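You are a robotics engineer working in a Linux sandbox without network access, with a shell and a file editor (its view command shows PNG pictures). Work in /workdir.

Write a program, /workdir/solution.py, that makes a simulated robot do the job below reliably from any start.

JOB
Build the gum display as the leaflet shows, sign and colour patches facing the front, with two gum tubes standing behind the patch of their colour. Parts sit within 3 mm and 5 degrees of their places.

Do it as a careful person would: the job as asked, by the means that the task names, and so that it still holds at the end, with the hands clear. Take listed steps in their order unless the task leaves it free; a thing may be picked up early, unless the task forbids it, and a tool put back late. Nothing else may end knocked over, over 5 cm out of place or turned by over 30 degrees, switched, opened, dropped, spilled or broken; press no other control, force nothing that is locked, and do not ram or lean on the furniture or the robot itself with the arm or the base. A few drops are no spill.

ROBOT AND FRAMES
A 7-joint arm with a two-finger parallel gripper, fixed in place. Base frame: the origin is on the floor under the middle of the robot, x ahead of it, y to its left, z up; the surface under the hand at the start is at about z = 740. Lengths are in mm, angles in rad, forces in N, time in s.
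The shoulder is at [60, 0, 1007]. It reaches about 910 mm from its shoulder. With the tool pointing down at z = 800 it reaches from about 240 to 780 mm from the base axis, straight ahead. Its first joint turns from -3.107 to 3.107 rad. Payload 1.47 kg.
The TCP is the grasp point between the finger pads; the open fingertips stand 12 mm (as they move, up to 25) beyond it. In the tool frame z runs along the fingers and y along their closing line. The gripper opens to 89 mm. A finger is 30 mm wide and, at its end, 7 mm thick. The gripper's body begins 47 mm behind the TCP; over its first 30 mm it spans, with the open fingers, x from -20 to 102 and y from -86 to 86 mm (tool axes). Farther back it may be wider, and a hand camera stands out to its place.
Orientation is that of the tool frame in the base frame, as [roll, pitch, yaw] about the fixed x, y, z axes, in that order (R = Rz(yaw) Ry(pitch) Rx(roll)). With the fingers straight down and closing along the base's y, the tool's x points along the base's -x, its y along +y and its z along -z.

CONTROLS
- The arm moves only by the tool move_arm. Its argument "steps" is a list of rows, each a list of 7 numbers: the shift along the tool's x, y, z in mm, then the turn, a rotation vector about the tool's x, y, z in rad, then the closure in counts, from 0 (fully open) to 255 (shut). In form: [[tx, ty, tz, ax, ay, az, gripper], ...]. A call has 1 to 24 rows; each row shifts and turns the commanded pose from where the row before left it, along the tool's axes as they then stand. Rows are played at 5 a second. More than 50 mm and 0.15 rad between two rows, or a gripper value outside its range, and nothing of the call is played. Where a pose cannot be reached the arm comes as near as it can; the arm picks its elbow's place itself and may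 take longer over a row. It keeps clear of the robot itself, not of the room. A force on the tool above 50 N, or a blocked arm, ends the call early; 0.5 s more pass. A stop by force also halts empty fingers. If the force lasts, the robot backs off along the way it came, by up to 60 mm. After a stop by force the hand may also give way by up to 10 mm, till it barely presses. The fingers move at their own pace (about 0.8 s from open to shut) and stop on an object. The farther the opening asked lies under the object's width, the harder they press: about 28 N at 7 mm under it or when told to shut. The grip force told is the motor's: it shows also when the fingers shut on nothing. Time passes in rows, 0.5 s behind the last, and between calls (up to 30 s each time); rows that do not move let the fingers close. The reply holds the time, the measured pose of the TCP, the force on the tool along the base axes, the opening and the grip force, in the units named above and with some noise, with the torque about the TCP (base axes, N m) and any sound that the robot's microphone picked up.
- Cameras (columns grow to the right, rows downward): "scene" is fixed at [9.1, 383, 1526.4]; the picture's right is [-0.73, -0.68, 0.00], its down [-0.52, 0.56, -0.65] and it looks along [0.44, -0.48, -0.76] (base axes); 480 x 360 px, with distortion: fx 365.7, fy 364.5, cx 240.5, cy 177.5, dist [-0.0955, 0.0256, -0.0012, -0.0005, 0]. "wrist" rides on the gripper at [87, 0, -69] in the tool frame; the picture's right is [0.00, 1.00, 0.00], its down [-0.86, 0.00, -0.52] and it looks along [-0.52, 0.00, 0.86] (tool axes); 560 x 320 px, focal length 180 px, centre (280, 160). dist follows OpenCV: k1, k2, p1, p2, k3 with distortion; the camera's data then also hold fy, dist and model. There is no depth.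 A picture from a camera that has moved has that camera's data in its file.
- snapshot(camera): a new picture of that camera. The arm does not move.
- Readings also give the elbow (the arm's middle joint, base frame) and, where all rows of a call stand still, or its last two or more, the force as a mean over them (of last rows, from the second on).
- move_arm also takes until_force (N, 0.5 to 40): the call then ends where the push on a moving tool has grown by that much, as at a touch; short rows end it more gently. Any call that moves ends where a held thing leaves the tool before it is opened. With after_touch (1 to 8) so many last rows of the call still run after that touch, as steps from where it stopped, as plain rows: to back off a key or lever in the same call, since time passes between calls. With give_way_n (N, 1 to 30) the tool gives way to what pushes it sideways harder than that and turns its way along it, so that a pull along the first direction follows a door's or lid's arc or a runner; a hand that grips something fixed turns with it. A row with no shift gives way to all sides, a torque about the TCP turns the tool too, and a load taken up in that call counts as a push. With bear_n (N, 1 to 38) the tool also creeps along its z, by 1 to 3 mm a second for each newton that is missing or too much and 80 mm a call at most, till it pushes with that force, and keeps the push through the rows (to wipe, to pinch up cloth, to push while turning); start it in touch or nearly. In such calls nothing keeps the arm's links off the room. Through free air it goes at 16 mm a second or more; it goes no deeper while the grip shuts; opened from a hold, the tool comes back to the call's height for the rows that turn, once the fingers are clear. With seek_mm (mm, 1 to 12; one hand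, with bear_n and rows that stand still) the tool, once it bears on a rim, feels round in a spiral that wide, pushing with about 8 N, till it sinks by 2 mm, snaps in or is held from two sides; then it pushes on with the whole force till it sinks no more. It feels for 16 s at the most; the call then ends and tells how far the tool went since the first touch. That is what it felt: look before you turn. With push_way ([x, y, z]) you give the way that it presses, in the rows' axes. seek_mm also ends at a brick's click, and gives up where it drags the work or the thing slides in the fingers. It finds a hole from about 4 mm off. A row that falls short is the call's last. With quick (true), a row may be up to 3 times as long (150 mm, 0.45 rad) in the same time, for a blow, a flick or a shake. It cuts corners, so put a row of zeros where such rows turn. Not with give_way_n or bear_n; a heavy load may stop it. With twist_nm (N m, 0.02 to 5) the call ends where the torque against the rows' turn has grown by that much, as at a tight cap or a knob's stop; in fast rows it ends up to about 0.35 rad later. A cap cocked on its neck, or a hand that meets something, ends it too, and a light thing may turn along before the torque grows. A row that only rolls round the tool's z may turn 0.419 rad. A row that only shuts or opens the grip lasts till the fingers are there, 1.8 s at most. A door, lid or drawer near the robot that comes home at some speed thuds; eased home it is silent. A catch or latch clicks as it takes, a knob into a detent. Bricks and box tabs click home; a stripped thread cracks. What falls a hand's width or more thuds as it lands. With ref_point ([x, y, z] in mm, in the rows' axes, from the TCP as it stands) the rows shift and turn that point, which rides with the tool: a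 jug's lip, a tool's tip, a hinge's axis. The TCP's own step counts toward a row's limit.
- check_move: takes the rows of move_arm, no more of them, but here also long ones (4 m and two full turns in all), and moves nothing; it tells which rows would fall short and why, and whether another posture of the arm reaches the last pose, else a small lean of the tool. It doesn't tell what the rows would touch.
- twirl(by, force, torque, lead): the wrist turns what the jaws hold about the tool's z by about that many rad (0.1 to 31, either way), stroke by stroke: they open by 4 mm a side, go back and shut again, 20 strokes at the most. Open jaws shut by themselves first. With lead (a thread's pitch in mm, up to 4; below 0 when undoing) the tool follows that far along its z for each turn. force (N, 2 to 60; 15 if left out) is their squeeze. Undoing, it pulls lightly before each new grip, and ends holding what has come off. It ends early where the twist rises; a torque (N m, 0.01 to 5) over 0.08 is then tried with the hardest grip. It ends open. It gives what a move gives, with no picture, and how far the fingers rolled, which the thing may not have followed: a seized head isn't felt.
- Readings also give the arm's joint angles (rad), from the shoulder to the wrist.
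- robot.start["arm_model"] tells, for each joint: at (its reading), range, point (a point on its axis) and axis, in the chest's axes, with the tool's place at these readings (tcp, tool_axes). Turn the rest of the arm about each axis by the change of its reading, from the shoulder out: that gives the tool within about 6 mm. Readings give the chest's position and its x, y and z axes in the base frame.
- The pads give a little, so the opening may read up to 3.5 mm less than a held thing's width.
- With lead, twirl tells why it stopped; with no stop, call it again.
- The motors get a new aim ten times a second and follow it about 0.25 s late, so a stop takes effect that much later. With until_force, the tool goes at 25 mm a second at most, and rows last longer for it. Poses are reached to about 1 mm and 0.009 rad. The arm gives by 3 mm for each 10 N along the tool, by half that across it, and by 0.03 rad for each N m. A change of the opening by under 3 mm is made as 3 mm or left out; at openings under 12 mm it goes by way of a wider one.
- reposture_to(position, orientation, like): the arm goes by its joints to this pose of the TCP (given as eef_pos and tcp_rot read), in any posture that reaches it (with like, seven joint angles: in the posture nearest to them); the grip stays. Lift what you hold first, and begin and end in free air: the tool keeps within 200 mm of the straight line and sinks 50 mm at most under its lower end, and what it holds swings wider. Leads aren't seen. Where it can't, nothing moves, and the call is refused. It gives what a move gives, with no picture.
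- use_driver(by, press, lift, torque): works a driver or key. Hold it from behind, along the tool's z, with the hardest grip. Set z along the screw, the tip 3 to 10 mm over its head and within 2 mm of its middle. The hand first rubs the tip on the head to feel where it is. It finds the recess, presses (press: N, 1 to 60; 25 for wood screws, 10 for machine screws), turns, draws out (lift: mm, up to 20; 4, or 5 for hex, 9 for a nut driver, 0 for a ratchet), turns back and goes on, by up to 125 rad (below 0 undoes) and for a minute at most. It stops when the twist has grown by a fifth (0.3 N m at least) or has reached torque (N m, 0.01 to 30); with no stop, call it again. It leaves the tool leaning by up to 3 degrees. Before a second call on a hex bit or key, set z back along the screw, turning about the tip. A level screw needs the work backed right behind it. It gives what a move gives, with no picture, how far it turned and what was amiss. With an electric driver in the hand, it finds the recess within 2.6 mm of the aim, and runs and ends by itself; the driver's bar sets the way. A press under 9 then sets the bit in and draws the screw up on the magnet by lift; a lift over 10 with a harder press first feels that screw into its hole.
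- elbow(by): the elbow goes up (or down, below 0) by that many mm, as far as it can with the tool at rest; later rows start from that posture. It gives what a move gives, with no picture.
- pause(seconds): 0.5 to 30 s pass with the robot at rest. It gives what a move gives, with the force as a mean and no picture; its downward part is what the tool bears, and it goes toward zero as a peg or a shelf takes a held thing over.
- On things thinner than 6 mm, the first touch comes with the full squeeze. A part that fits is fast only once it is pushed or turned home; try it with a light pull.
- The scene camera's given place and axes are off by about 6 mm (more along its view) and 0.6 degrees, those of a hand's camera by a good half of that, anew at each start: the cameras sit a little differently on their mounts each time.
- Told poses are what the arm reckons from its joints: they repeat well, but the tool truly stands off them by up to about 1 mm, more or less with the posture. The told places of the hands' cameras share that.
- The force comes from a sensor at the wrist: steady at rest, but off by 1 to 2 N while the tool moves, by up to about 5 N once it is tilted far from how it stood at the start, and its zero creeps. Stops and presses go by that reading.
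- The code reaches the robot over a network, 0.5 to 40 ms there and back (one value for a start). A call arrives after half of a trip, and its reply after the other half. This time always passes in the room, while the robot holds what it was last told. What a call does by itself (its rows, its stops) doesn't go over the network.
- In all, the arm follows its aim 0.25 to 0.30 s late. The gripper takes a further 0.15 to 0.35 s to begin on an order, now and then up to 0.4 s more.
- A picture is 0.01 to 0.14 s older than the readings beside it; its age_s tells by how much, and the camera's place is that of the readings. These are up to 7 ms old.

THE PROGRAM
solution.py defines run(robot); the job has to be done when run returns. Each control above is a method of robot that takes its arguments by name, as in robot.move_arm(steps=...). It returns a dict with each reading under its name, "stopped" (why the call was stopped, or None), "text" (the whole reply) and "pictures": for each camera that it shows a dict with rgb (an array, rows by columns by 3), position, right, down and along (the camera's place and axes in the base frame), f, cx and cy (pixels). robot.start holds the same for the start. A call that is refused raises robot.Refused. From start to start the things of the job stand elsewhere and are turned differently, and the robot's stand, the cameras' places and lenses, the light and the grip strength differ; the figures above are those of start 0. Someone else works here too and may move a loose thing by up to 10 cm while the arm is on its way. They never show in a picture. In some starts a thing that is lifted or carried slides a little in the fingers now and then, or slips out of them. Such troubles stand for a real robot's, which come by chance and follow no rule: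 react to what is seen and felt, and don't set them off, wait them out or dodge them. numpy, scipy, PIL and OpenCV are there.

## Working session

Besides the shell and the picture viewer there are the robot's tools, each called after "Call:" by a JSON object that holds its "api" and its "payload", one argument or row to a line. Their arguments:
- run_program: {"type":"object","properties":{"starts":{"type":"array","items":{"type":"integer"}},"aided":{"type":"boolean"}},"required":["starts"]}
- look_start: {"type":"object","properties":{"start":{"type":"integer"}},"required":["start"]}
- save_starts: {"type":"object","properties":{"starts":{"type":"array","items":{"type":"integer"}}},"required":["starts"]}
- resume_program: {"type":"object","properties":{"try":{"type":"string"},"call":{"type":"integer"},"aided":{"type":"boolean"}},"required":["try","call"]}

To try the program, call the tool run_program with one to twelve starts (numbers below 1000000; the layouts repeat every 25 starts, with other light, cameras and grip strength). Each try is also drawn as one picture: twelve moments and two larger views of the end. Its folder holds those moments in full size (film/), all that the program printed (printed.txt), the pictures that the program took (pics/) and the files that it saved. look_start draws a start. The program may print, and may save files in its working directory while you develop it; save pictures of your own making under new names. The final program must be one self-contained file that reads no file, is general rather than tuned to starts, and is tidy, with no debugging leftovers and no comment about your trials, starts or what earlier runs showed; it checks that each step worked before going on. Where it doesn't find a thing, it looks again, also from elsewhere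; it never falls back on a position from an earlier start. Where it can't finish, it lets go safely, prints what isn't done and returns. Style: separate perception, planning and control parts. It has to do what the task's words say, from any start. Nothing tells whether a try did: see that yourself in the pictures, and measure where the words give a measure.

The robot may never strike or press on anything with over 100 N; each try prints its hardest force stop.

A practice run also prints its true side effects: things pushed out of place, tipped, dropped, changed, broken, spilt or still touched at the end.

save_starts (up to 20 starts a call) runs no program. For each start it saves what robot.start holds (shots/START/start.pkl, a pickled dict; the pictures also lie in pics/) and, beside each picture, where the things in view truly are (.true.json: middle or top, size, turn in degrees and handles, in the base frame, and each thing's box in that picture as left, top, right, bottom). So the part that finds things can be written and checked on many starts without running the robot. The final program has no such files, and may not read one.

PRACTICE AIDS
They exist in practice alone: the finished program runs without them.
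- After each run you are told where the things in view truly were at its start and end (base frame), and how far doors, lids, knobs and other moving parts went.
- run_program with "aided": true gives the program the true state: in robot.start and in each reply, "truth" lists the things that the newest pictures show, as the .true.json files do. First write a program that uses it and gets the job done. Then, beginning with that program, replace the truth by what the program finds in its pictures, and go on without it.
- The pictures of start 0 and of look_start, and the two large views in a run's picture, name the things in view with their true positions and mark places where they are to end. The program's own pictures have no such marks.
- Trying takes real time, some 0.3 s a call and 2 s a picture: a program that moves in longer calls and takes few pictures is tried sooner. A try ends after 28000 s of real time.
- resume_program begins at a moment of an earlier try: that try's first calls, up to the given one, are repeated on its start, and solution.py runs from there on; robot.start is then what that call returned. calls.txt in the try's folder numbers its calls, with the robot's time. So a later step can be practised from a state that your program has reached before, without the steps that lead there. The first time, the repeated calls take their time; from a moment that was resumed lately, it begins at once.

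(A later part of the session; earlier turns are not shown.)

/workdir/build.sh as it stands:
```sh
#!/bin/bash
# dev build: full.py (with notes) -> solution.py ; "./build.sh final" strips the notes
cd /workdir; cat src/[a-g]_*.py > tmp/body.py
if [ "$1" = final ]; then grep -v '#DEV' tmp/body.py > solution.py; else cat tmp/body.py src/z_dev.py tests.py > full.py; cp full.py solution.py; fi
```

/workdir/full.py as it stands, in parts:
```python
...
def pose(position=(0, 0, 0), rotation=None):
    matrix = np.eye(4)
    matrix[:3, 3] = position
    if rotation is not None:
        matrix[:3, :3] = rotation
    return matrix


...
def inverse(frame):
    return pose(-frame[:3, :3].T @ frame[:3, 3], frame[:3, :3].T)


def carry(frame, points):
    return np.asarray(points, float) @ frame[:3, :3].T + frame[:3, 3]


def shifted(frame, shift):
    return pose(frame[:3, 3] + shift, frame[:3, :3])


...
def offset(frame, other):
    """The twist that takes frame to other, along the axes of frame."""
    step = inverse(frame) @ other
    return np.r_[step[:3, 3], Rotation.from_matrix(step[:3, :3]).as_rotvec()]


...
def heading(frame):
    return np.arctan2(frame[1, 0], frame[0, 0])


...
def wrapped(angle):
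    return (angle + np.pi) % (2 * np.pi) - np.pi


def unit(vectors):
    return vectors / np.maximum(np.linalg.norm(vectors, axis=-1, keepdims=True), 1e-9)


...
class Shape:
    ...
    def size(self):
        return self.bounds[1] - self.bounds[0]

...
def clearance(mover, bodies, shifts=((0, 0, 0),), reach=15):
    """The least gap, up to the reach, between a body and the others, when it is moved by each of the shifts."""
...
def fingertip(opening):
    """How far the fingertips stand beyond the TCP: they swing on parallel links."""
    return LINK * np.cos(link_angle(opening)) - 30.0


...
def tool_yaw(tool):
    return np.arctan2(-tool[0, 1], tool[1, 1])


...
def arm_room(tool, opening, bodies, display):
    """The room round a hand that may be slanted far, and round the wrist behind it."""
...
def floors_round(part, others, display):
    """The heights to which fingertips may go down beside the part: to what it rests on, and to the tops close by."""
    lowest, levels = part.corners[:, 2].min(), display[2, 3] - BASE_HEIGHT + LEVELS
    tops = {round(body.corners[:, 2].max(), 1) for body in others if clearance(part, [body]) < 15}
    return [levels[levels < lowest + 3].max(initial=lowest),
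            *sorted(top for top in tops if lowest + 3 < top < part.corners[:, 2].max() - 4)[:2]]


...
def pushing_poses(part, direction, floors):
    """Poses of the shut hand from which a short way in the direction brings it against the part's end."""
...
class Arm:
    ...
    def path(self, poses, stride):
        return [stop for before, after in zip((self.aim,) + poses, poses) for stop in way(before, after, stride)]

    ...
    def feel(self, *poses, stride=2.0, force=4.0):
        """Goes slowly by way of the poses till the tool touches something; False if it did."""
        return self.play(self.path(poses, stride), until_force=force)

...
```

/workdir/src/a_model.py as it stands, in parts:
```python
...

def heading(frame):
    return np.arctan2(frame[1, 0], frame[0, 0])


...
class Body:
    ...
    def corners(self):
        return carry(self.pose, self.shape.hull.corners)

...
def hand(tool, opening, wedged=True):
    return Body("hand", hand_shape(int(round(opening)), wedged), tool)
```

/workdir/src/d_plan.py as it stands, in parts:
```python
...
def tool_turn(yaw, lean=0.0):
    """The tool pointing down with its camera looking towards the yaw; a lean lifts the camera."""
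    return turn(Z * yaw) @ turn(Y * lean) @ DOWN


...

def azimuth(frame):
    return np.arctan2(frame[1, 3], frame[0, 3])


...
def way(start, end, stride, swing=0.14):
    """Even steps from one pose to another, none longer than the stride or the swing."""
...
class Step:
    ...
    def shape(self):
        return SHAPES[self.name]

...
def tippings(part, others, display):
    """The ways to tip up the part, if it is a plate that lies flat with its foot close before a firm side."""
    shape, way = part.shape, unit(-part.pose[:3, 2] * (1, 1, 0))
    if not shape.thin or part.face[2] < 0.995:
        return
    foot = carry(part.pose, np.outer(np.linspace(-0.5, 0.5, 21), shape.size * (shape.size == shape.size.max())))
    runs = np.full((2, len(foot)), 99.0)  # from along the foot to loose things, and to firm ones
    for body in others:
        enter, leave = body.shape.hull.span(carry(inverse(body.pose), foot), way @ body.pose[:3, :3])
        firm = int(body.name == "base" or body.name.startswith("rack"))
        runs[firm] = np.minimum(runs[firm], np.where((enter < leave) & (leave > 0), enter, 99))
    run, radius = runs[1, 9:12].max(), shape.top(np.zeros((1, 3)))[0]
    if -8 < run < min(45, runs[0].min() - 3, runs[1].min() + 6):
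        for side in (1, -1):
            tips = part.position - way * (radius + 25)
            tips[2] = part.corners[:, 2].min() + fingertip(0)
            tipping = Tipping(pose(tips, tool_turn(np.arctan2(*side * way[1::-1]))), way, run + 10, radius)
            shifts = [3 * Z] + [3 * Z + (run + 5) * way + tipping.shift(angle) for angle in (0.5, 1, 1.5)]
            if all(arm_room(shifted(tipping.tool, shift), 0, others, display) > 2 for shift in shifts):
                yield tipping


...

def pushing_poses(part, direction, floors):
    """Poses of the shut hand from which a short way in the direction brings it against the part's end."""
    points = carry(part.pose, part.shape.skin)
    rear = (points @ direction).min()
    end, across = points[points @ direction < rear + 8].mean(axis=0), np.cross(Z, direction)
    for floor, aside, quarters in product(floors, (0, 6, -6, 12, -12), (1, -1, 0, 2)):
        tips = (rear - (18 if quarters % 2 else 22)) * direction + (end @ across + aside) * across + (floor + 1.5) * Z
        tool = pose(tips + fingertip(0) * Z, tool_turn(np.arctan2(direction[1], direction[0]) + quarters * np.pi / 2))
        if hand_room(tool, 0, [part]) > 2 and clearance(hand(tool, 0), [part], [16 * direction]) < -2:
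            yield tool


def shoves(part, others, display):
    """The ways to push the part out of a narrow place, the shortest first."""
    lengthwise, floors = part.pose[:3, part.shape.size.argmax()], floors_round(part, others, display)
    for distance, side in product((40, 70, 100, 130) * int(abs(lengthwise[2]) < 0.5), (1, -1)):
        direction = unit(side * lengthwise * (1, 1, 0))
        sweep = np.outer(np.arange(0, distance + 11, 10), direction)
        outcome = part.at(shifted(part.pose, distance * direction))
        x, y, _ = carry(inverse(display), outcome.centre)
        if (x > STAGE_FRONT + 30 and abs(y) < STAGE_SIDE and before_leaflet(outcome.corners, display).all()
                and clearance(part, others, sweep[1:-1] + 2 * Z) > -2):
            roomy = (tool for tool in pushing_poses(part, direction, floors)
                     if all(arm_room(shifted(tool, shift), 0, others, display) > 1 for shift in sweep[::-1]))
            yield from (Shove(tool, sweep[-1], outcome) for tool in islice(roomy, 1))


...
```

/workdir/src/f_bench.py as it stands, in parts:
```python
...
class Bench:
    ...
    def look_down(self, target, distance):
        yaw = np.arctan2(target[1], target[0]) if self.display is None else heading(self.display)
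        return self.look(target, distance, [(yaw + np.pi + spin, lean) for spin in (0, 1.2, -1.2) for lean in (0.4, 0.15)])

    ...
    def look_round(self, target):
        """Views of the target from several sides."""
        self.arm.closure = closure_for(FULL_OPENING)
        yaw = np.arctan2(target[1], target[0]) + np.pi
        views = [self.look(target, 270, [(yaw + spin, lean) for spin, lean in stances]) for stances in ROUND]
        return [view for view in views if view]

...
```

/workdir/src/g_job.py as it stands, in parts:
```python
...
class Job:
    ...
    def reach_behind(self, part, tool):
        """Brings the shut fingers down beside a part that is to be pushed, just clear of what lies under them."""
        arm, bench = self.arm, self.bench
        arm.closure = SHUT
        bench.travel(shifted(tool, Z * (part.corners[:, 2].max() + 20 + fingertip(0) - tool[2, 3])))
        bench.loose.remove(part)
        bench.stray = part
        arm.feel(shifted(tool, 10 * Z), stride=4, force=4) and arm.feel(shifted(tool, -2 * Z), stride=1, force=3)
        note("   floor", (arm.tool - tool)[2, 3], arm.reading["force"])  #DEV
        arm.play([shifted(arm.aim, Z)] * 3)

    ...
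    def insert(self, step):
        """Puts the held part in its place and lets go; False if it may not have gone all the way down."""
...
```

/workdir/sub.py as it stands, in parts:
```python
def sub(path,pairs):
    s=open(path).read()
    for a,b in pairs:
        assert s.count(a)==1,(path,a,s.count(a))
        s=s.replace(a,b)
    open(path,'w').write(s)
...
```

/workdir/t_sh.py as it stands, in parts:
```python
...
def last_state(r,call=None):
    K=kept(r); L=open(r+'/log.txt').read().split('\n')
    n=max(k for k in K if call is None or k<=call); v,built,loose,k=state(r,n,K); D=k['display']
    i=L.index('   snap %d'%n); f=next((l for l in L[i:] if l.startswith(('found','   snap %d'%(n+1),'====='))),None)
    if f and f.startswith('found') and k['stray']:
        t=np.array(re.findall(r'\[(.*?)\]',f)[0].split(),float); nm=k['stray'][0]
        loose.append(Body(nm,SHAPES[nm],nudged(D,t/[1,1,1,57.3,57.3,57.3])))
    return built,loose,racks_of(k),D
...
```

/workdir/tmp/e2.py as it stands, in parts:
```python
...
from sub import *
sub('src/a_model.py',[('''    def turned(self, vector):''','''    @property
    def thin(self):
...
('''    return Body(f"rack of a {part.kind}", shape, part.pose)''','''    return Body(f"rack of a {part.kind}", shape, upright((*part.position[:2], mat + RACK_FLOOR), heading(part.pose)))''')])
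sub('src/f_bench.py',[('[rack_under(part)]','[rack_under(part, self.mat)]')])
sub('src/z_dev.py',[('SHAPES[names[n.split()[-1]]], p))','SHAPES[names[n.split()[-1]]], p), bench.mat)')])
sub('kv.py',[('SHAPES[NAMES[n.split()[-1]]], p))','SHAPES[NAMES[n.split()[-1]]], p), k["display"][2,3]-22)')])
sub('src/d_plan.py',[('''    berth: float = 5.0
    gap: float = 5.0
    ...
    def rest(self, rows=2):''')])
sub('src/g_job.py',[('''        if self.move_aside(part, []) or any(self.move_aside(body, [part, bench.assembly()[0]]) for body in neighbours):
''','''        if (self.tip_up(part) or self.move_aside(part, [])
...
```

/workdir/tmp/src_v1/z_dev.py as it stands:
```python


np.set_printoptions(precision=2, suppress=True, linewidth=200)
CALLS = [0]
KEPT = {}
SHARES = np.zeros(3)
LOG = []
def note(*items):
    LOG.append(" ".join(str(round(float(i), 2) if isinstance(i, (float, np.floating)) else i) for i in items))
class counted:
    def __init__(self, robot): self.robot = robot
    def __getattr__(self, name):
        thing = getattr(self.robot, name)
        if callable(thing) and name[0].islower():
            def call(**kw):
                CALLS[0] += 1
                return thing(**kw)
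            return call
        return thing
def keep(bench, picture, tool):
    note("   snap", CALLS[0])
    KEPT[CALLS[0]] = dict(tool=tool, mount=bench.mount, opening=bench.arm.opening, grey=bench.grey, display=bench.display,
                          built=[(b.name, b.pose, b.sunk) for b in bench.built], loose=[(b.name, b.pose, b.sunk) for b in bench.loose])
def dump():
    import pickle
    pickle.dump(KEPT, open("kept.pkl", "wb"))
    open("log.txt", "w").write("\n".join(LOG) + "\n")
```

```bash
cd /workdir && export OMP_NUM_THREADS=1 OPENBLAS_NUM_THREADS=1 && cat kv.py && ls runs | tail -12 && cat > t_dbg.py <<'E'
from t_sh import *
r,*c=sys.argv[2].split(':'); built,loose,racks,D=last_state(r,int(c[0]) if c else None)
for part in [b for b in loose if b.kind==sys.argv[1]]:
    things=built+[b for b in loose if b is not part]; others=things+racks
    print(offset(D,part.pose)*[1,1,1,57,57,57], 'floors',np.array(floors_round(part,others,D))-D[2,3])
    print([(b.name,carry(inverse(D),b.position).round(),round(clearance(part,[b],reach=60),1)) for b in others if clearance(part,[b],reach=60)<60])
    lengthwise=part.pose[:3,0]
    for side in (1,-1):
        direction=unit(side*lengthwise*(1,1,0)); sweep=np.outer(np.arange(0,81,10),direction)
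        print('dir',direction@D[:3,:3],'free',clearance(part,others,sweep[1:-1]+2*Z))
        for tool in pushing_poses(part,direction,floors_round(part,others,D)):
            print('  ',(offset(D,tool)[:3]-[0,0,fingertip(0)]).round(1),round(np.degrees(wrapped(tool_yaw(tool)-heading(D)))),[round(float(arm_room(shifted(tool,s),0,others,D)),1) for s in sweep[::2]])
E
python t_dbg.py divider runs/046_start309:465
```

```text
from dv import *
def kept(run):
    return pickle.load(open(run+'/kept.pkl','rb'))
def state(run,n,K=None):
    K=K or kept(run); k=K[n]
    files=sorted(glob.glob(run+'/pics/*_wrist.png'),key=lambda f:int(f.split('/')[-1].split('_')[0]))[1:]
    pic=loadpic(files[sorted(K).index(n)][:-4])
    v=View(pic,k['tool']@k['mount'],hand(k["tool"],k["opening"],False),k['grey'])
    sh=lambda n: BASE if n=='base' else SHAPES[n]
    built=[Body(a,sh(a),k['display']@p,s) for a,p,s in [('base',np.eye(4),-5)]*(not k['built'] or k['built'][0][0]!='base')+k['built']] if k['display'] is not None else []
    loose=[Body(a,sh(a),p,s) for a,p,s in k['loose']]
    return v,built,loose,k
NAMES = {"panel": "side panel", "divider": "lane divider", "post": "sign post", "sign": "header sign", "wall": "low wall"}
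def racks_of(k): return [rack_under(Body(NAMES[n.split()[-1]], SHAPES[NAMES[n.split()[-1]]], p), k["display"][2,3]-22) for n, p in k["racks"]]
045_start302
045_start303
045_start304
045_start305
045_start306
045_start307
046_start308
046_start309
046_start310
046_start311
046_start312
046_start313
[  -6.17 -117.27  -22.      0.      0.      0.27] floors [-22.    -5.98   0.02]
[('base', array([ 0., -0.,  0.]), np.float64(0.8)), ('side panel', array([  0., -95., -14.]), np.float64(17.0)), ('step block', array([24.,  0.,  0.]), np.float64(26.5)), ('tall wall', array([48.,  0.,  0.]), np.float64(6.5)), ('medium wall', array([ 0., -0.,  0.]), np.float64(6.7)), ('low wall', array([-48.,  -0.,   0.]), np.float64(7.0)), ('teal gum tube', array([-138., -154.,  -22.]), np.float64(54.8)), ('white gum tube', array([-138.,  -86.,  -22.]), np.float64(54.7)), ('rack of a panel', array([ -14., -191.,  -18.]), np.float64(50.6)), ('rack of a divider', array([ -14., -153.,  -18.]), np.float64(13.0))]
dir [1. 0. 0.] free 0.6119660088406822
   [ -88.2 -117.8  -20.5] -180 [-0.2, -10.7, -14.3, -11.2, -11.6]
   [ -88.2 -111.8  -20.5] -180 [-3.2, -10.7, -14.1, -14.0, -13.9]
   [ -88.1 -123.8  -20.5] -180 [-4.6, -6.9, -14.3, -7.0, -11.3]
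   [ -88.2 -105.8  -20.5] -180 [-3.2, -10.7, -14.9, -13.0, -12.9]
   [ -88.1 -129.8  -20.5] -180 [-6.5, -6.7, -10.1, -6.7, -10.4]
   [ -84.2 -117.7   -4.5] 90 [1.5, -7.4, -6.3, -7.6, -6.7]
   [ -84.2 -117.7   -4.5] -90 [1.5, -7.4, -6.3, -7.6, -6.7]
   [ -88.2 -117.8   -4.5] -180 [0.6, -9.5, -13.9, -9.9, -11.8]
   [ -84.2 -111.7   -4.5] 90 [-2.9, -13.4, -6.3, -10.6, -6.7]
   [ -84.2 -111.7   -4.5] -90 [-2.9, -13.4, -6.3, -10.6, -6.7]
   [ -88.2 -111.8   -4.5] -180 [0.6, -10.7, -14.1, -14.0, -13.9]
   [ -84.1 -123.7   -4.5] 90 [1.5, -4.5, -4.5, -4.5, -4.5]
   [ -84.1 -123.7   -4.5] -90 [1.5, -4.5, -4.5, -4.5, -4.5]
   [ -88.1 -123.8   -4.5] -180 [0.6, -4.6, -13.7, -7.0, -11.3]
   [ -84.2 -105.7   -4.5] 90 [-7.5, -14.2, -9.0, -10.6, -9.2]
   [ -84.2 -105.7   -4.5] -90 [-7.5, -14.2, -9.0, -10.6, -9.2]
   [ -84.1 -129.7   -4.5] 90 [1.0, 0.3, 0.3, 0.2, 0.1]
   [ -84.1 -129.7   -4.5] -90 [1.0, 0.3, 0.3, 0.2, 0.1]
dir [-1. -0.  0.] free 0.8457662424359649
   [  75.8 -116.9  -20.5] -180 [-14.2, -14.2, -11.9, -11.9, -14.6]
   [  75.9 -122.9  -20.5] -180 [-14.2, -14.2, -11.3, -7.8, -14.7]
   [  75.8 -110.9  -20.5] -180 [-14.2, -14.2, -13.6, -13.7, -14.4]
   [  75.9 -128.9  -20.5] -180 [-14.2, -14.2, -11.3, -7.8, -10.4]
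   [  75.8 -104.9  -20.5] -180 [-14.2, -14.2, -12.6, -12.7, -14.6]
   [  75.8 -116.9   -4.5] -180 [-4.3, -12.2, -12.1, -11.6, -14.1]
   [  75.9 -122.9   -4.5] -180 [-3.3, -11.7, -8.3, -7.8, -14.4]
   [  75.8 -110.9   -4.5] -180 [-4.5, -13.6, -13.6, -13.7, -14.1]
   [  75.9 -128.9   -4.5] -180 [-1.5, -10.4, -7.8, -7.8, -11.0]
   [  75.8 -104.9   -4.5] -180 [-4.5, -12.5, -12.6, -12.7, -14.6]
   [  75.8 -116.9    1.5] -180 [-4.3, -12.2, -11.9, -11.9, -14.1]
   [  75.9 -122.9    1.5] -180 [-3.3, -11.7, -7.5, -7.8, -14.2]
   [  75.8 -110.9    1.5] -180 [-4.3, -14.3, -13.6, -13.5, -13.8]
   [  75.9 -128.9    1.5] -180 [-1.5, -10.5, -7.5, -7.8, -10.9]
   [  75.8 -104.9    1.5] -180 [-4.3, -12.5, -12.6, -12.7, -14.5]
[ -15.27 -266.79  -18.      0.      0.     -0.39] floors [-18.    -5.98]
[('orange gum tube', array([-138., -290.,  -22.]), np.float64(45.9)), ('purple gum tube', array([-138., -222.,  -22.]), np.float64(45.9)), ('rack of a panel', array([ -14., -305.,  -18.]), np.float64(16.0)), ('rack of a panel', array([ -14., -191.,  -18.]), np.float64(53.9)), ('rack of a divider', array([ -15., -267.,  -18.]), np.float64(-0.8)), ('rack of a divider', array([ -15., -229.,  -18.]), np.float64(15.7))]
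dir [ 1.   -0.01  0.  ] free -2.248579185517099
   [ -97.3 -266.3  -16.5] 0 [-6.0, -5.5, -5.5, -5.9, -5.5]
   [ -97.3 -266.3  -16.5] 180 [-6.0, -5.5, -5.5, -5.9, -5.5]
   [ -97.2 -260.3  -16.5] 0 [-5.6, -5.5, -5.8, -5.5, -5.7]
   [ -97.2 -260.3  -16.5] 180 [-5.6, -5.5, -5.8, -5.5, -5.7]
   [ -97.3 -272.3  -16.5] 0 [-5.6, -5.5, -5.7, -5.5, -5.7]
   [ -97.3 -272.3  -16.5] 180 [-5.6, -5.5, -5.7, -5.5, -5.7]
   [ -97.2 -254.3  -16.5] 0 [-5.8, -5.7, -5.6, -5.9, -5.5]
   [ -97.2 -254.3  -16.5] 180 [-5.8, -5.7, -5.6, -5.9, -5.5]
   [ -97.4 -278.3  -16.5] 0 [-6.0, -5.7, -5.5, -5.7, -5.5]
   [ -97.4 -278.3  -16.5] 180 [-6.0, -5.7, -5.5, -5.7, -5.5]
   [ -93.3 -266.4   -4.5] 90 [-2.6, 1.5, 1.5, 1.5, 1.5]
   [ -93.3 -266.4   -4.5] -90 [-2.6, 1.5, 1.5, 1.5, 1.5]
   [ -97.3 -266.3   -4.5] 0 [1.5, 1.5, 1.5, 1.5, 1.5]
   [ -97.3 -266.3   -4.5] 180 [1.5, 1.5, 1.5, 1.5, 1.5]
   [ -93.2 -260.4   -4.5] 90 [-0.0, 1.5, 1.5, 1.5, 1.5]
   [ -93.2 -260.4   -4.5] -90 [-0.0, 1.5, 1.5, 1.5, 1.5]
   [ -97.2 -260.3   -4.5] 0 [1.5, 1.5, 1.5, 1.5, 1.5]
   [ -97.2 -260.3   -4.5] 180 [1.5, 1.5, 1.5, 1.5, 1.5]
   [ -93.3 -272.4   -4.5] 90 [-4.0, 1.5, 1.5, 1.5, 1.5]
   [ -93.3 -272.4   -4.5] -90 [-4.0, 1.5, 1.5, 1.5, 1.5]
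   [ -97.3 -272.3   -4.5] 0 [1.5, 1.5, 1.5, 1.5, 1.5]
   [ -97.3 -272.3   -4.5] 180 [1.5, 1.5, 1.5, 1.5, 1.5]
   [ -93.2 -254.4   -4.5] 90 [1.5, 1.5, 1.5, 1.5, 1.5]
   [ -93.2 -254.4   -4.5] -90 [1.5, 1.5, 1.5, 1.5, 1.5]
   [ -97.2 -254.3   -4.5] 0 [1.5, 1.5, 1.5, 1.5, 1.5]
   [ -97.2 -254.3   -4.5] 180 [1.5, 1.5, 1.5, 1.5, 1.5]
   [ -93.4 -278.4   -4.5] 90 [-5.0, 1.1, 1.5, 1.5, 1.5]
   [ -93.4 -278.4   -4.5] -90 [-5.0, 1.1, 1.5, 1.5, 1.5]
   [ -97.4 -278.3   -4.5] 0 [1.5, 1.5, 1.5, 1.5, 1.5]
   [ -97.4 -278.3   -4.5] 180 [1.5, 1.5, 1.5, 1.5, 1.5]
dir [-1.    0.01  0.  ] free -2.2485791855170993
   [  66.7 -267.4  -16.5] 180 [-5.9, -5.5, -5.5, -5.8, -5.5]
   [  66.7 -267.4  -16.5] 0 [-5.9, -5.5, -5.5, -5.8, -5.5]
   [  66.7 -273.4  -16.5] 180 [-5.7, -5.5, -6.0, -5.5, -5.8]
   [  66.7 -273.4  -16.5] 0 [-5.7, -5.5, -6.0, -5.5, -5.8]
   [  66.8 -261.4  -16.5] 180 [-5.6, -5.5, -5.7, -5.5, -5.7]
   [  66.8 -261.4  -16.5] 0 [-5.6, -5.5, -5.7, -5.5, -5.7]
   [  66.6 -279.4  -16.5] 180 [-5.7, -5.7, -5.5, -5.8, -5.5]
   [  66.6 -279.4  -16.5] 0 [-5.7, -5.7, -5.5, -5.8, -5.5]
   [  66.8 -255.4  -16.5] 180 [-6.0, -5.7, -5.5, -5.7, -5.5]
   [  66.7 -267.4   -4.5] 180 [1.5, 1.5, 1.5, 1.5, 1.5]
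   [  66.7 -267.4   -4.5] 0 [1.5, 1.5, 1.5, 1.5, 1.5]
   [  66.7 -273.4   -4.5] 180 [1.5, 1.5, 1.5, 1.5, 1.5]
   [  66.7 -273.4   -4.5] 0 [1.5, 1.5, 1.5, 1.5, 1.5]
   [  66.8 -261.4   -4.5] 180 [1.5, 1.5, 1.5, 1.5, 1.5]
   [  66.8 -261.4   -4.5] 0 [1.5, 1.5, 1.5, 1.5, 1.5]
   [  66.6 -279.4   -4.5] 180 [1.5, 1.5, 1.5, 1.5, 1.5]
   [  66.6 -279.4   -4.5] 0 [1.5, 1.5, 1.5, 1.5, 1.5]
   [  66.8 -255.4   -4.5] 180 [1.5, 1.5, 1.5, 1.5, 1.5]
```

```bash
cd /workdir && export OMP_NUM_THREADS=1 OPENBLAS_NUM_THREADS=1 && cat > tmp/e.py <<'E'
import sys; sys.path.insert(0,'/workdir')
from sub import *
sub('src/d_plan.py',[('''    for floor, aside, quarters in product(floors, (0, 6, -6, 12, -12), (1, -1, 0, 2)):
        tips = (rear - (18 if quarters % 2 else 22)) * direction + (end @ across + aside) * across + (floor + 1.5) * Z
        tool = pose(tips + fingertip(0) * Z, tool_turn(np.arctan2(direction[1], direction[0]) + quarters * np.pi / 2))
''','''    for lean, floor, aside, quarters in product((0, 0.3, -0.3), floors, (0, 6, -6, 12, -12), (1, -1, 0, 2)):
        tips = (rear - (18 if quarters % 2 else 22)) * direction + (end @ across + aside) * across
        tool = pose(tips, tool_turn(bearing(direction) + quarters * np.pi / 2, lean)) @ pose(-Z * fingertip(0))
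        tool = shifted(tool, Z * (floor + 1.5 - hand(tool, 0).corners[:, 2].min()))
'''),
('''def azimuth(frame):
    return np.arctan2(frame[1, 3], frame[0, 3])
''','''def azimuth(frame):
    return bearing(frame[:3, 3])
'''),
('tool_turn(np.arctan2(*side * way[1::-1]))','tool_turn(bearing(side * way))')])
sub('src/a_model.py',[('''def heading(frame):
    return np.arctan2(frame[1, 0], frame[0, 0])
''','''def bearing(vector):
    return np.arctan2(vector[1], vector[0])


def heading(frame):
    return bearing(frame[:3, 0])
''')])
sub('src/f_bench.py',[('np.arctan2(target[1], target[0]) if','bearing(target) if'),('np.arctan2(target[1], target[0]) + np.pi','bearing(target) + np.pi')])
sub('src/g_job.py',[('''        arm.feel(shifted(tool, 10 * Z), stride=4, force=4) and arm.feel(shifted(tool, -2 * Z), stride=1, force=3)
''','''        if arm.feel(shifted(tool, 10 * Z), stride=4):
            arm.feel(shifted(tool, -2 * Z), stride=1, force=3)
''')])
E
python tmp/e.py && ./build.sh && python t_sh.py divider runs/046_start309:465 runs/046_start311 runs/046_start312 2>&1 | tail -40
```

```text
## runs/046_start309:465 [  -6.17 -117.27  -22.      0.      0.      0.27] graspable False goals 53 4s
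   shove [-50.    -0.23   0.  ] tool [  71.92 -136.12   26.87] -90 True
   shove [-80.    -0.37   0.  ] tool [  71.92 -136.12   26.87] -90 True
   shove [-110.     -0.51    0.  ] tool [  71.92 -136.12   26.87] -90 True
   shove [-140.     -0.65    0.  ] tool [  71.92 -136.12   26.87] -90 True
   blockers [] 53s
## runs/046_start309:465 [ -15.27 -266.79  -18.      0.      0.     -0.39] graspable True goals 53 2s
## runs/046_start311 [ -18.29 -116.69  -21.99    0.      0.      0.1 ] graspable False goals 47 5s
   blockers [] 62s
## runs/046_start311 [-72.63 -40.81 -19.48 -68.81 -69.11  69.11] graspable False goals 85 2s
   shove [  0.22 -50.     0.  ] tool [-103.72   37.06    4.87] -180 False
   blockers [('white gum tube', array([-138.,  -85.,  -22.]))] 5s
## runs/046_start312 [ -13.67 -267.34  -18.01   -0.02    0.01   -0.04] graspable True goals 44 2s
## runs/046_start312 [ -13.71 -229.16  -18.05   -0.     -0.     -0.13] graspable True goals 44 2s
## runs/046_start312 [-103.7   -26.29  -19.46  -40.18   37.76  -79.58] graspable False goals 83 6s
   shove [  3.34 -49.89   0.  ] tool [-111.38   51.37    1.97] -176 False
   shove [-3.34 49.89  0.  ] tool [ -80.23 -102.97   23.46] -176 False
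   blockers [] 50s
```

```bash
cd /workdir && export OMP_NUM_THREADS=1 OPENBLAS_NUM_THREADS=1 && python t_dbg.py divider runs/046_start311 2>&1 | awk '/floors/{n++} n==1' | awk '/dir|floors|base/{print;next} {print}' | awk 'BEGIN{FS="[][]"} /dir|floors|base/{print;next} {split($4,a,","); m=99; for(i in a) if(a[i]+0<m) m=a[i]+0; if(m>-3) print}' | head -40; ls runs/046_start311 runs/046_start311/film | head -40
```

```text
[ -18.29 -116.69  -21.99    0.      0.      0.1 ] floors [-21.99 -17.03  -6.03]
[('base', array([0., 0., 0.]), np.float64(0.4)), ('side panel', array([  0., -95., -14.]), np.float64(16.6)), ('step block', array([24.,  0.,  0.]), np.float64(26.1)), ('tall wall', array([48.,  0.,  0.]), np.float64(6.1)), ('medium wall', array([0., 0., 0.]), np.float64(6.2)), ('low wall', array([-48.,   0.,   0.]), np.float64(6.2)), ('teal gum tube', array([-138., -153.,  -22.]), np.float64(42.5)), ('white gum tube', array([-138.,  -85.,  -22.]), np.float64(42.1)), ('lane divider', array([-73., -41., -19.]), np.float64(13.4)), ('rack of a panel', array([ -14., -190.,  -18.]), np.float64(51.2)), ('rack of a divider', array([ -14., -152.,  -18.]), np.float64(13.4))]
dir [1. 0. 0.] free 0.2998314125627446
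   [ -96.3 -128.9   -4.5] 90 [-2.9, -0.4, -0.4, -0.5, -0.5]
   [ -96.3 -128.9   -4.5] -90 [-2.9, -0.4, -0.4, -0.5, -0.5]
dir [-1. -0.  0.] free 0.40385570470420573
runs/046_start311:
calls.txt
film
film.png
kept.pkl
log.txt
pics
printed.txt
solution.py

runs/046_start311/film:
00_0s.png
01_24s.png
02_61s.png
03_100s.png
04_125s.png
05_158s.png
06_223s.png
07_281s.png
08_348s.png
09_434s.png
10_604s.png
11_696s.png
```

```bash
cd /workdir && export OMP_NUM_THREADS=1 OPENBLAS_NUM_THREADS=1 && cat > tmp/e.py <<'E'
import sys; sys.path.insert(0,'/workdir')
from sub import *
sub('src/d_plan.py',[('def pushing_poses(part, direction, floors):','def pushing_poses(part, direction):'),
('''    for lean, floor, aside, quarters in product((0, 0.3, -0.3), floors,''','''    floors = np.arange(points[:, 2].min(), points[:, 2].max() - 4, 5.5)[:6]
    for lean, floor, aside, quarters in product((0, 0.3, -0.3), floors,'''),
('''    lengthwise, floors = part.pose[:3, part.shape.size.argmax()], floors_round(part, others, display)
''','''    lengthwise = part.pose[:3, part.shape.size.argmax()]
'''),
('pushing_poses(part, direction, floors)\n','pushing_poses(part, direction)\n')])
E
python tmp/e.py && ./build.sh && sed -i 's/print(.   blockers.*//' t_sh.py && python t_sh.py divider runs/046_start309:465 runs/046_start311 runs/046_start312 runs/046_start310:518 runs/046_start313:300 2>&1 | tail -40; for r in 309 310 311 312 313; do grep -n "SETBACK\|=====\|FORCED\|found lane" runs/046_start$r/log.txt | tail -12; echo; done
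```

```text
## runs/046_start309:465 [  -6.17 -117.27  -22.      0.      0.      0.27] graspable False goals 53 4s
   shove [-50.    -0.23   0.  ] tool [  71.92 -136.12   26.85] -90 True
   shove [-80.    -0.37   0.  ] tool [  71.92 -136.12   26.85] -90 True
   shove [-110.     -0.51    0.  ] tool [  71.92 -136.12   26.85] -90 True
   shove [-140.     -0.65    0.  ] tool [  71.92 -136.12   26.85] -90 True
## runs/046_start309:465 [ -15.27 -266.79  -18.      0.      0.     -0.39] graspable True goals 53 2s
## runs/046_start311 [ -18.29 -116.69  -21.99    0.      0.      0.1 ] graspable False goals 47 5s
   shove [-50.    -0.08   0.  ] tool [  59.74 -135.77   26.86] -90 True
   shove [-80.    -0.13   0.  ] tool [  59.74 -135.77   26.86] -90 True
   shove [-110.     -0.18    0.  ] tool [  59.74 -135.77   26.86] -90 True
   shove [-140.     -0.24    0.  ] tool [  59.74 -135.77   26.86] -90 True
## runs/046_start311 [-72.63 -40.81 -19.48 -68.81 -69.11  69.11] graspable False goals 85 2s
   shove [  0.22 -50.     0.  ] tool [-103.72   37.06    4.87] -180 False
## runs/046_start312 [ -13.67 -267.34  -18.01   -0.02    0.01   -0.04] graspable True goals 44 2s
## runs/046_start312 [ -13.71 -229.16  -18.05   -0.     -0.     -0.13] graspable True goals 44 2s
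## runs/046_start312 [-103.7   -26.29  -19.46  -40.18   37.76  -79.58] graspable False goals 83 6s
   shove [  3.34 -49.89   0.  ] tool [-111.38   51.37    1.97] -176 False
   shove [-3.34 49.89  0.  ] tool [ -80.23 -102.97   23.97] -176 False
## runs/046_start310:518 [ -13.73 -266.34  -17.67    0.01   -0.     -0.12] graspable True goals 54 2s
## runs/046_start310:518 [  -3.77 -117.93  -18.      0.      0.      0.  ] graspable False goals 54 4s
   shove [50.  0.  0.] tool [ -81.77 -130.04   22.  ] 90 False
   shove [-50.  -0.   0.] tool [  74.23 -137.14   30.85] -90 True
   shove [80. -0.  0.] tool [ -81.77 -130.04   22.  ] 90 True
   shove [-80.   0.   0.] tool [  74.23 -137.14   30.85] -90 True
   shove [-110.    0.    0.] tool [  74.23 -137.14   30.85] -90 True
   shove [-140.    0.    0.] tool [  74.23 -137.14   30.85] -90 True
## runs/046_start313:300 [ -13.48 -266.13  -18.02    0.      0.01    0.25] graspable True goals 52 2s
## runs/046_start313:300 [ -12.52 -228.05  -17.95   -0.     -0.01    0.24] graspable True goals 52 2s
## runs/046_start313:300 [ -10.37 -131.43  -20.13  -31.44   -0.3    -3.  ] graspable False goals 105 7s
   shove [-49.94   2.43   0.  ] tool [  67.55 -135.32   17.41] -93 True
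   shove [-79.91   3.89   0.  ] tool [  67.55 -135.32   17.41] -93 True
402:found lane divider [ -0.41  36.31  48.76 -34.07  -2.06  -6.53] [557.32 283.15 839.81]
419:SETBACK it had to be moved before it could be taken the right way
485:found lane divider [ -10.56 -152.22  -17.99    0.     -0.      0.21] [692.53 132.64 777.19]
512:===== lane divider [ 0.  0. 30.] call 387
524:SETBACK TEST DROP
591:found lane divider [  -5.14 -116.88  -22.      0.      0.      0.32] [672.13 161.55 773.18]
604:SETBACK TEST DROP
671:found lane divider [ -15.27 -266.79  -18.     -0.      0.     -0.39] [771.58  49.54 777.18]
693:===== lane divider [  0.  -47.5  30. ] call 499
707:SETBACK TEST DROP
783:SETBACK TEST DROP
862:SETBACK room had to be made round it

697:found lane divider [-159.73   -1.19  -21.94    0.     -0.      0.17] [447.16 239.9  771.89]
720:===== lane divider [ 0.  0. 30.] call 454
732:SETBACK TEST DROP
798:found lane divider [  -5.13 -173.64   -5.96   -0.     -0.      0.84] [678.12 227.45 787.87]
810:SETBACK TEST DROP
876:found lane divider [  -3.77 -117.93  -18.      0.     -0.     -0.  ] [639.37 267.9  775.83]
899:===== lane divider [  0.  -47.5  30. ] call 549
913:SETBACK TEST DROP
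990:SETBACK TEST DROP
1153:SETBACK room had to be made round it
1235:SETBACK room had to be made round it
1318:SETBACK room had to be made round it

181:SETBACK it slipped out of the fingers
262:===== tall wall [48.  0.  0.] call 189
280:===== medium wall [0 0 0] call 212
301:===== low wall [-48.   0.   0.] call 243
325:===== lane divider [ 0.  47.5 30. ] call 274
338:SETBACK TEST DROP
404:found lane divider [ -18.05 -116.89  -21.99    0.      0.      0.17] [ 477.58 -212.93  772.53]
416:SETBACK TEST DROP
483:found lane divider [ -19.41 -267.48   -3.46  -89.75    7.9    -7.9 ] [ 480.35 -339.96  767.07]
518:===== lane divider [ 0.  0. 30.] call 377
532:SETBACK TEST DROP
598:found lane divider [-72.63 -40.81 -19.48 -69.17 -69.47  69.47] [ 399.26 -137.15  751.05]

92:found lane divider [ -13.12 -266.08  -17.99   -0.02   -0.01   -0.01] [ 480.38 -361.21  776.73]
96:found lane divider [ -13.06 -151.9   -17.9    -0.01   -0.01    0.11] [ 480.63 -247.03  776.83]
100:found lane divider [ -13.18 -227.91  -18.04   -0.01   -0.02   -0.1 ] [ 480.38 -323.05  776.68]
109:===== side panel [  0. -95. -14.] call 65
140:===== side panel [  0.  95. -14.] call 97
169:===== step block [24.  0.  0.] call 129
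187:===== tall wall [48.  0.  0.] call 149
208:===== medium wall [0 0 0] call 177
229:===== low wall [-48.   0.   0.] call 205
255:===== lane divider [ 0.  47.5 30. ] call 238
267:SETBACK TEST DROP
413:found lane divider [-103.7   -26.29  -19.46  -40.39   37.96  -80.  ] [ 409.13 -118.9   766.5 ]

182:===== tall wall [48.  0.  0.] call 151
201:===== medium wall [0 0 0] call 177
220:===== low wall [-48.   0.   0.] call 203
243:===== lane divider [ 0.  47.5 30. ] call 229
255:SETBACK TEST DROP
322:found lane divider [ -17.59 -120.23  -22.     -0.     -0.     -1.98] [595.44 149.87 773.25]
334:SETBACK TEST DROP
398:found lane divider [ -10.37 -131.43  -20.13  -31.61   -0.3    -3.02] [599.43 156.15 771.56]
420:SETBACK room had to be made round it
485:SETBACK room had to be made round it
563:SETBACK room had to be made round it
628:found lane divider [-195.55    2.1   -21.97   -0.     -0.     89.8 ] [382.87 111.08 773.28]
```

```bash
cd /workdir && cat src/z_dev.py
```

```text
np.set_printoptions(precision=2, suppress=True, linewidth=200)
CALLS = [0]
KEPT = {}
SHARES = np.zeros(3)
LOG = []
TRUTH = [None]
def note(*items):
    LOG.append(" ".join(str(round(float(i), 2) if isinstance(i, (float, np.floating)) else i) for i in items))
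class counted:
    def __init__(self, robot):
        self.robot = robot
        if RESUME: self.start = {**robot.start, "pictures": robot.snapshot(camera="wrist")["pictures"]}
    def __getattr__(self, name):
        thing = getattr(self.robot, name)
        if callable(thing) and name[0].islower():
            def call(**kw):
                CALLS[0] += 1
                reply = thing(**kw)
                if name == "snapshot": TRUTH[0] = reply.get("truth")
                return reply
            return call
        return thing
def log_reading(arm):
    r = arm.reading
    if any(w in r["text"].lower() for w in ("heard", "thud", "sound", "click")): note("SOUND", CALLS[0], r["text"][-300:].replace("\n", " | "))
    if not r["stopped"] and "short" in r["text"]: note("   TEXT", CALLS[0], r["text"][:500].replace("\n", " | "))
    if r["stopped"]:
        why = r["stopped"].replace("the force on the tool changed by as much as was asked", "touch").split("; the commanded")[0]
        note("   stopped:", CALLS[0], why[:160], arm.tool[:3, 3], r["force"], arm.opening)
def keep(bench):
    note("   snap", CALLS[0])
    KEPT[CALLS[0]] = dict(tool=bench.arm.tool, mount=bench.mount, opening=bench.arm.opening, grey=bench.grey, display=bench.display, truth=TRUTH[0],
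                          built=[(b.name, b.pose, b.sunk) for b in bench.built], loose=[(b.name, b.pose, b.sunk) for b in bench.loose],
                          racks=[(b.name, b.pose) for b in bench.racks], stray=bench.stray and (bench.stray.name, bench.stray.pose), held=bench.held and (bench.held.name, bench.held.pose))
def dump():
    import pickle
    pickle.dump(KEPT, open("kept.pkl", "wb"))
    open("log.txt", "w").write("\n".join(LOG) + "\n")
class Done(Exception): pass
def dev_tests(job):
    arm, bench = job.arm, job.bench
    steps = building_steps() + stocking_steps(FLAVOURS)
    for name, point, roll, yaw in TESTS:
        step = next(s for s in steps if s.name == name)
        first = [True]
        def insert(step):
            if first[0]:
                first[0] = False
                frame = bench.display @ upright(np.array(point) - BASE_HEIGHT * Z, yaw) @ pose((0, 0, 0), turn(np.array(roll)))
                bench.travel(job.seat(frame))
                arm.open_to(FULL_OPENING); arm.rest(4)
                arm.grip_width = 0.0; raise Setback("TEST DROP")
            job.set_down(job.grasp.part.pose)
            bench.find_stray()
            raise Done()
        job.insert = insert
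        try:
            job.take_step(step)
        except Done:
            print("RECOVERED", name, CALLS[0])
        except Trouble as trouble:
            print("FAILED", name, trouble, CALLS[0]); job.stand_down(); bench.stray = None
        dump()
class Done(Exception): pass
RESUME = None
def dev_resume(job):
    import pickle
    run, call, count = RESUME
    K = pickle.load(open("/workdir/runs/%s/kept.pkl" % run, "rb")); k = K[min(n for n in K if n > call)]
    bench = job.bench; CALLS[0] = call
    bench.mount, bench.grey, bench.display = k["mount"], k["grey"], k["display"]
    bench.built = [Body(n, SHAPES[n], p, s) for n, p, s in k["built"]]
    bench.loose = [Body(n, SHAPES[n], p, s) for n, p, s in k["loose"]]
    names = {"panel": "side panel", "divider": "lane divider", "post": "sign post", "sign": "header sign", "wall": "low wall"}
    bench.racks = [rack_under(Body(names[n.split()[-1]], SHAPES[names[n.split()[-1]]], p), bench.mat) for n, p in k["racks"]]
    job.colours = list(FLAVOURS)
    for step in (building_steps() + stocking_steps(FLAVOURS))[len(bench.built):][:count]:
        job.take_step(step)

FORCED = None
def dev_forced(job):
    arm, bench = job.arm, job.bench
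    rng = np.random.default_rng(int(arm.robot.start["pictures"]["wrist"]["rgb"].astype(int).sum()))
    chosen = list(FORCED) if isinstance(FORCED, list) else list(rng.choice(12, FORCED[0], replace=False)) + list(12 + rng.choice(8, FORCED[1], replace=False))
    take_step = job.take_step
    def limited(step):
        if isinstance(FORCED, list) and len(bench.built) > max(FORCED): raise Trouble("TEST OVER")
        take_step(step)
    job.take_step = limited
    original = job.hover
    def hover(goal, height):
        if len(bench.built) in chosen:
            chosen.remove(len(bench.built))
            path = arm.path(tuple(bench.way_to(arm.aim, shifted(job.seat(goal), (height + 22) * Z), bench.held)), 42.0)
            k = int(rng.integers(0, len(path) - 2)); first = max(0, k - 15)
            if first: arm.play(path[:first])
            rows, poses = arm.rows(path[first:k + 3])
            for row in rows[k - first:]: row[6] = closure_for(arm.grip_width + 8)
            arm.reading = arm.robot.move_arm(steps=rows); arm.aim = arm.tool; arm.grip_width = 0.0
            arm.rest(3)
            raise Setback("TEST DROP")
        return original(goal, height)
    job.hover = hover
```

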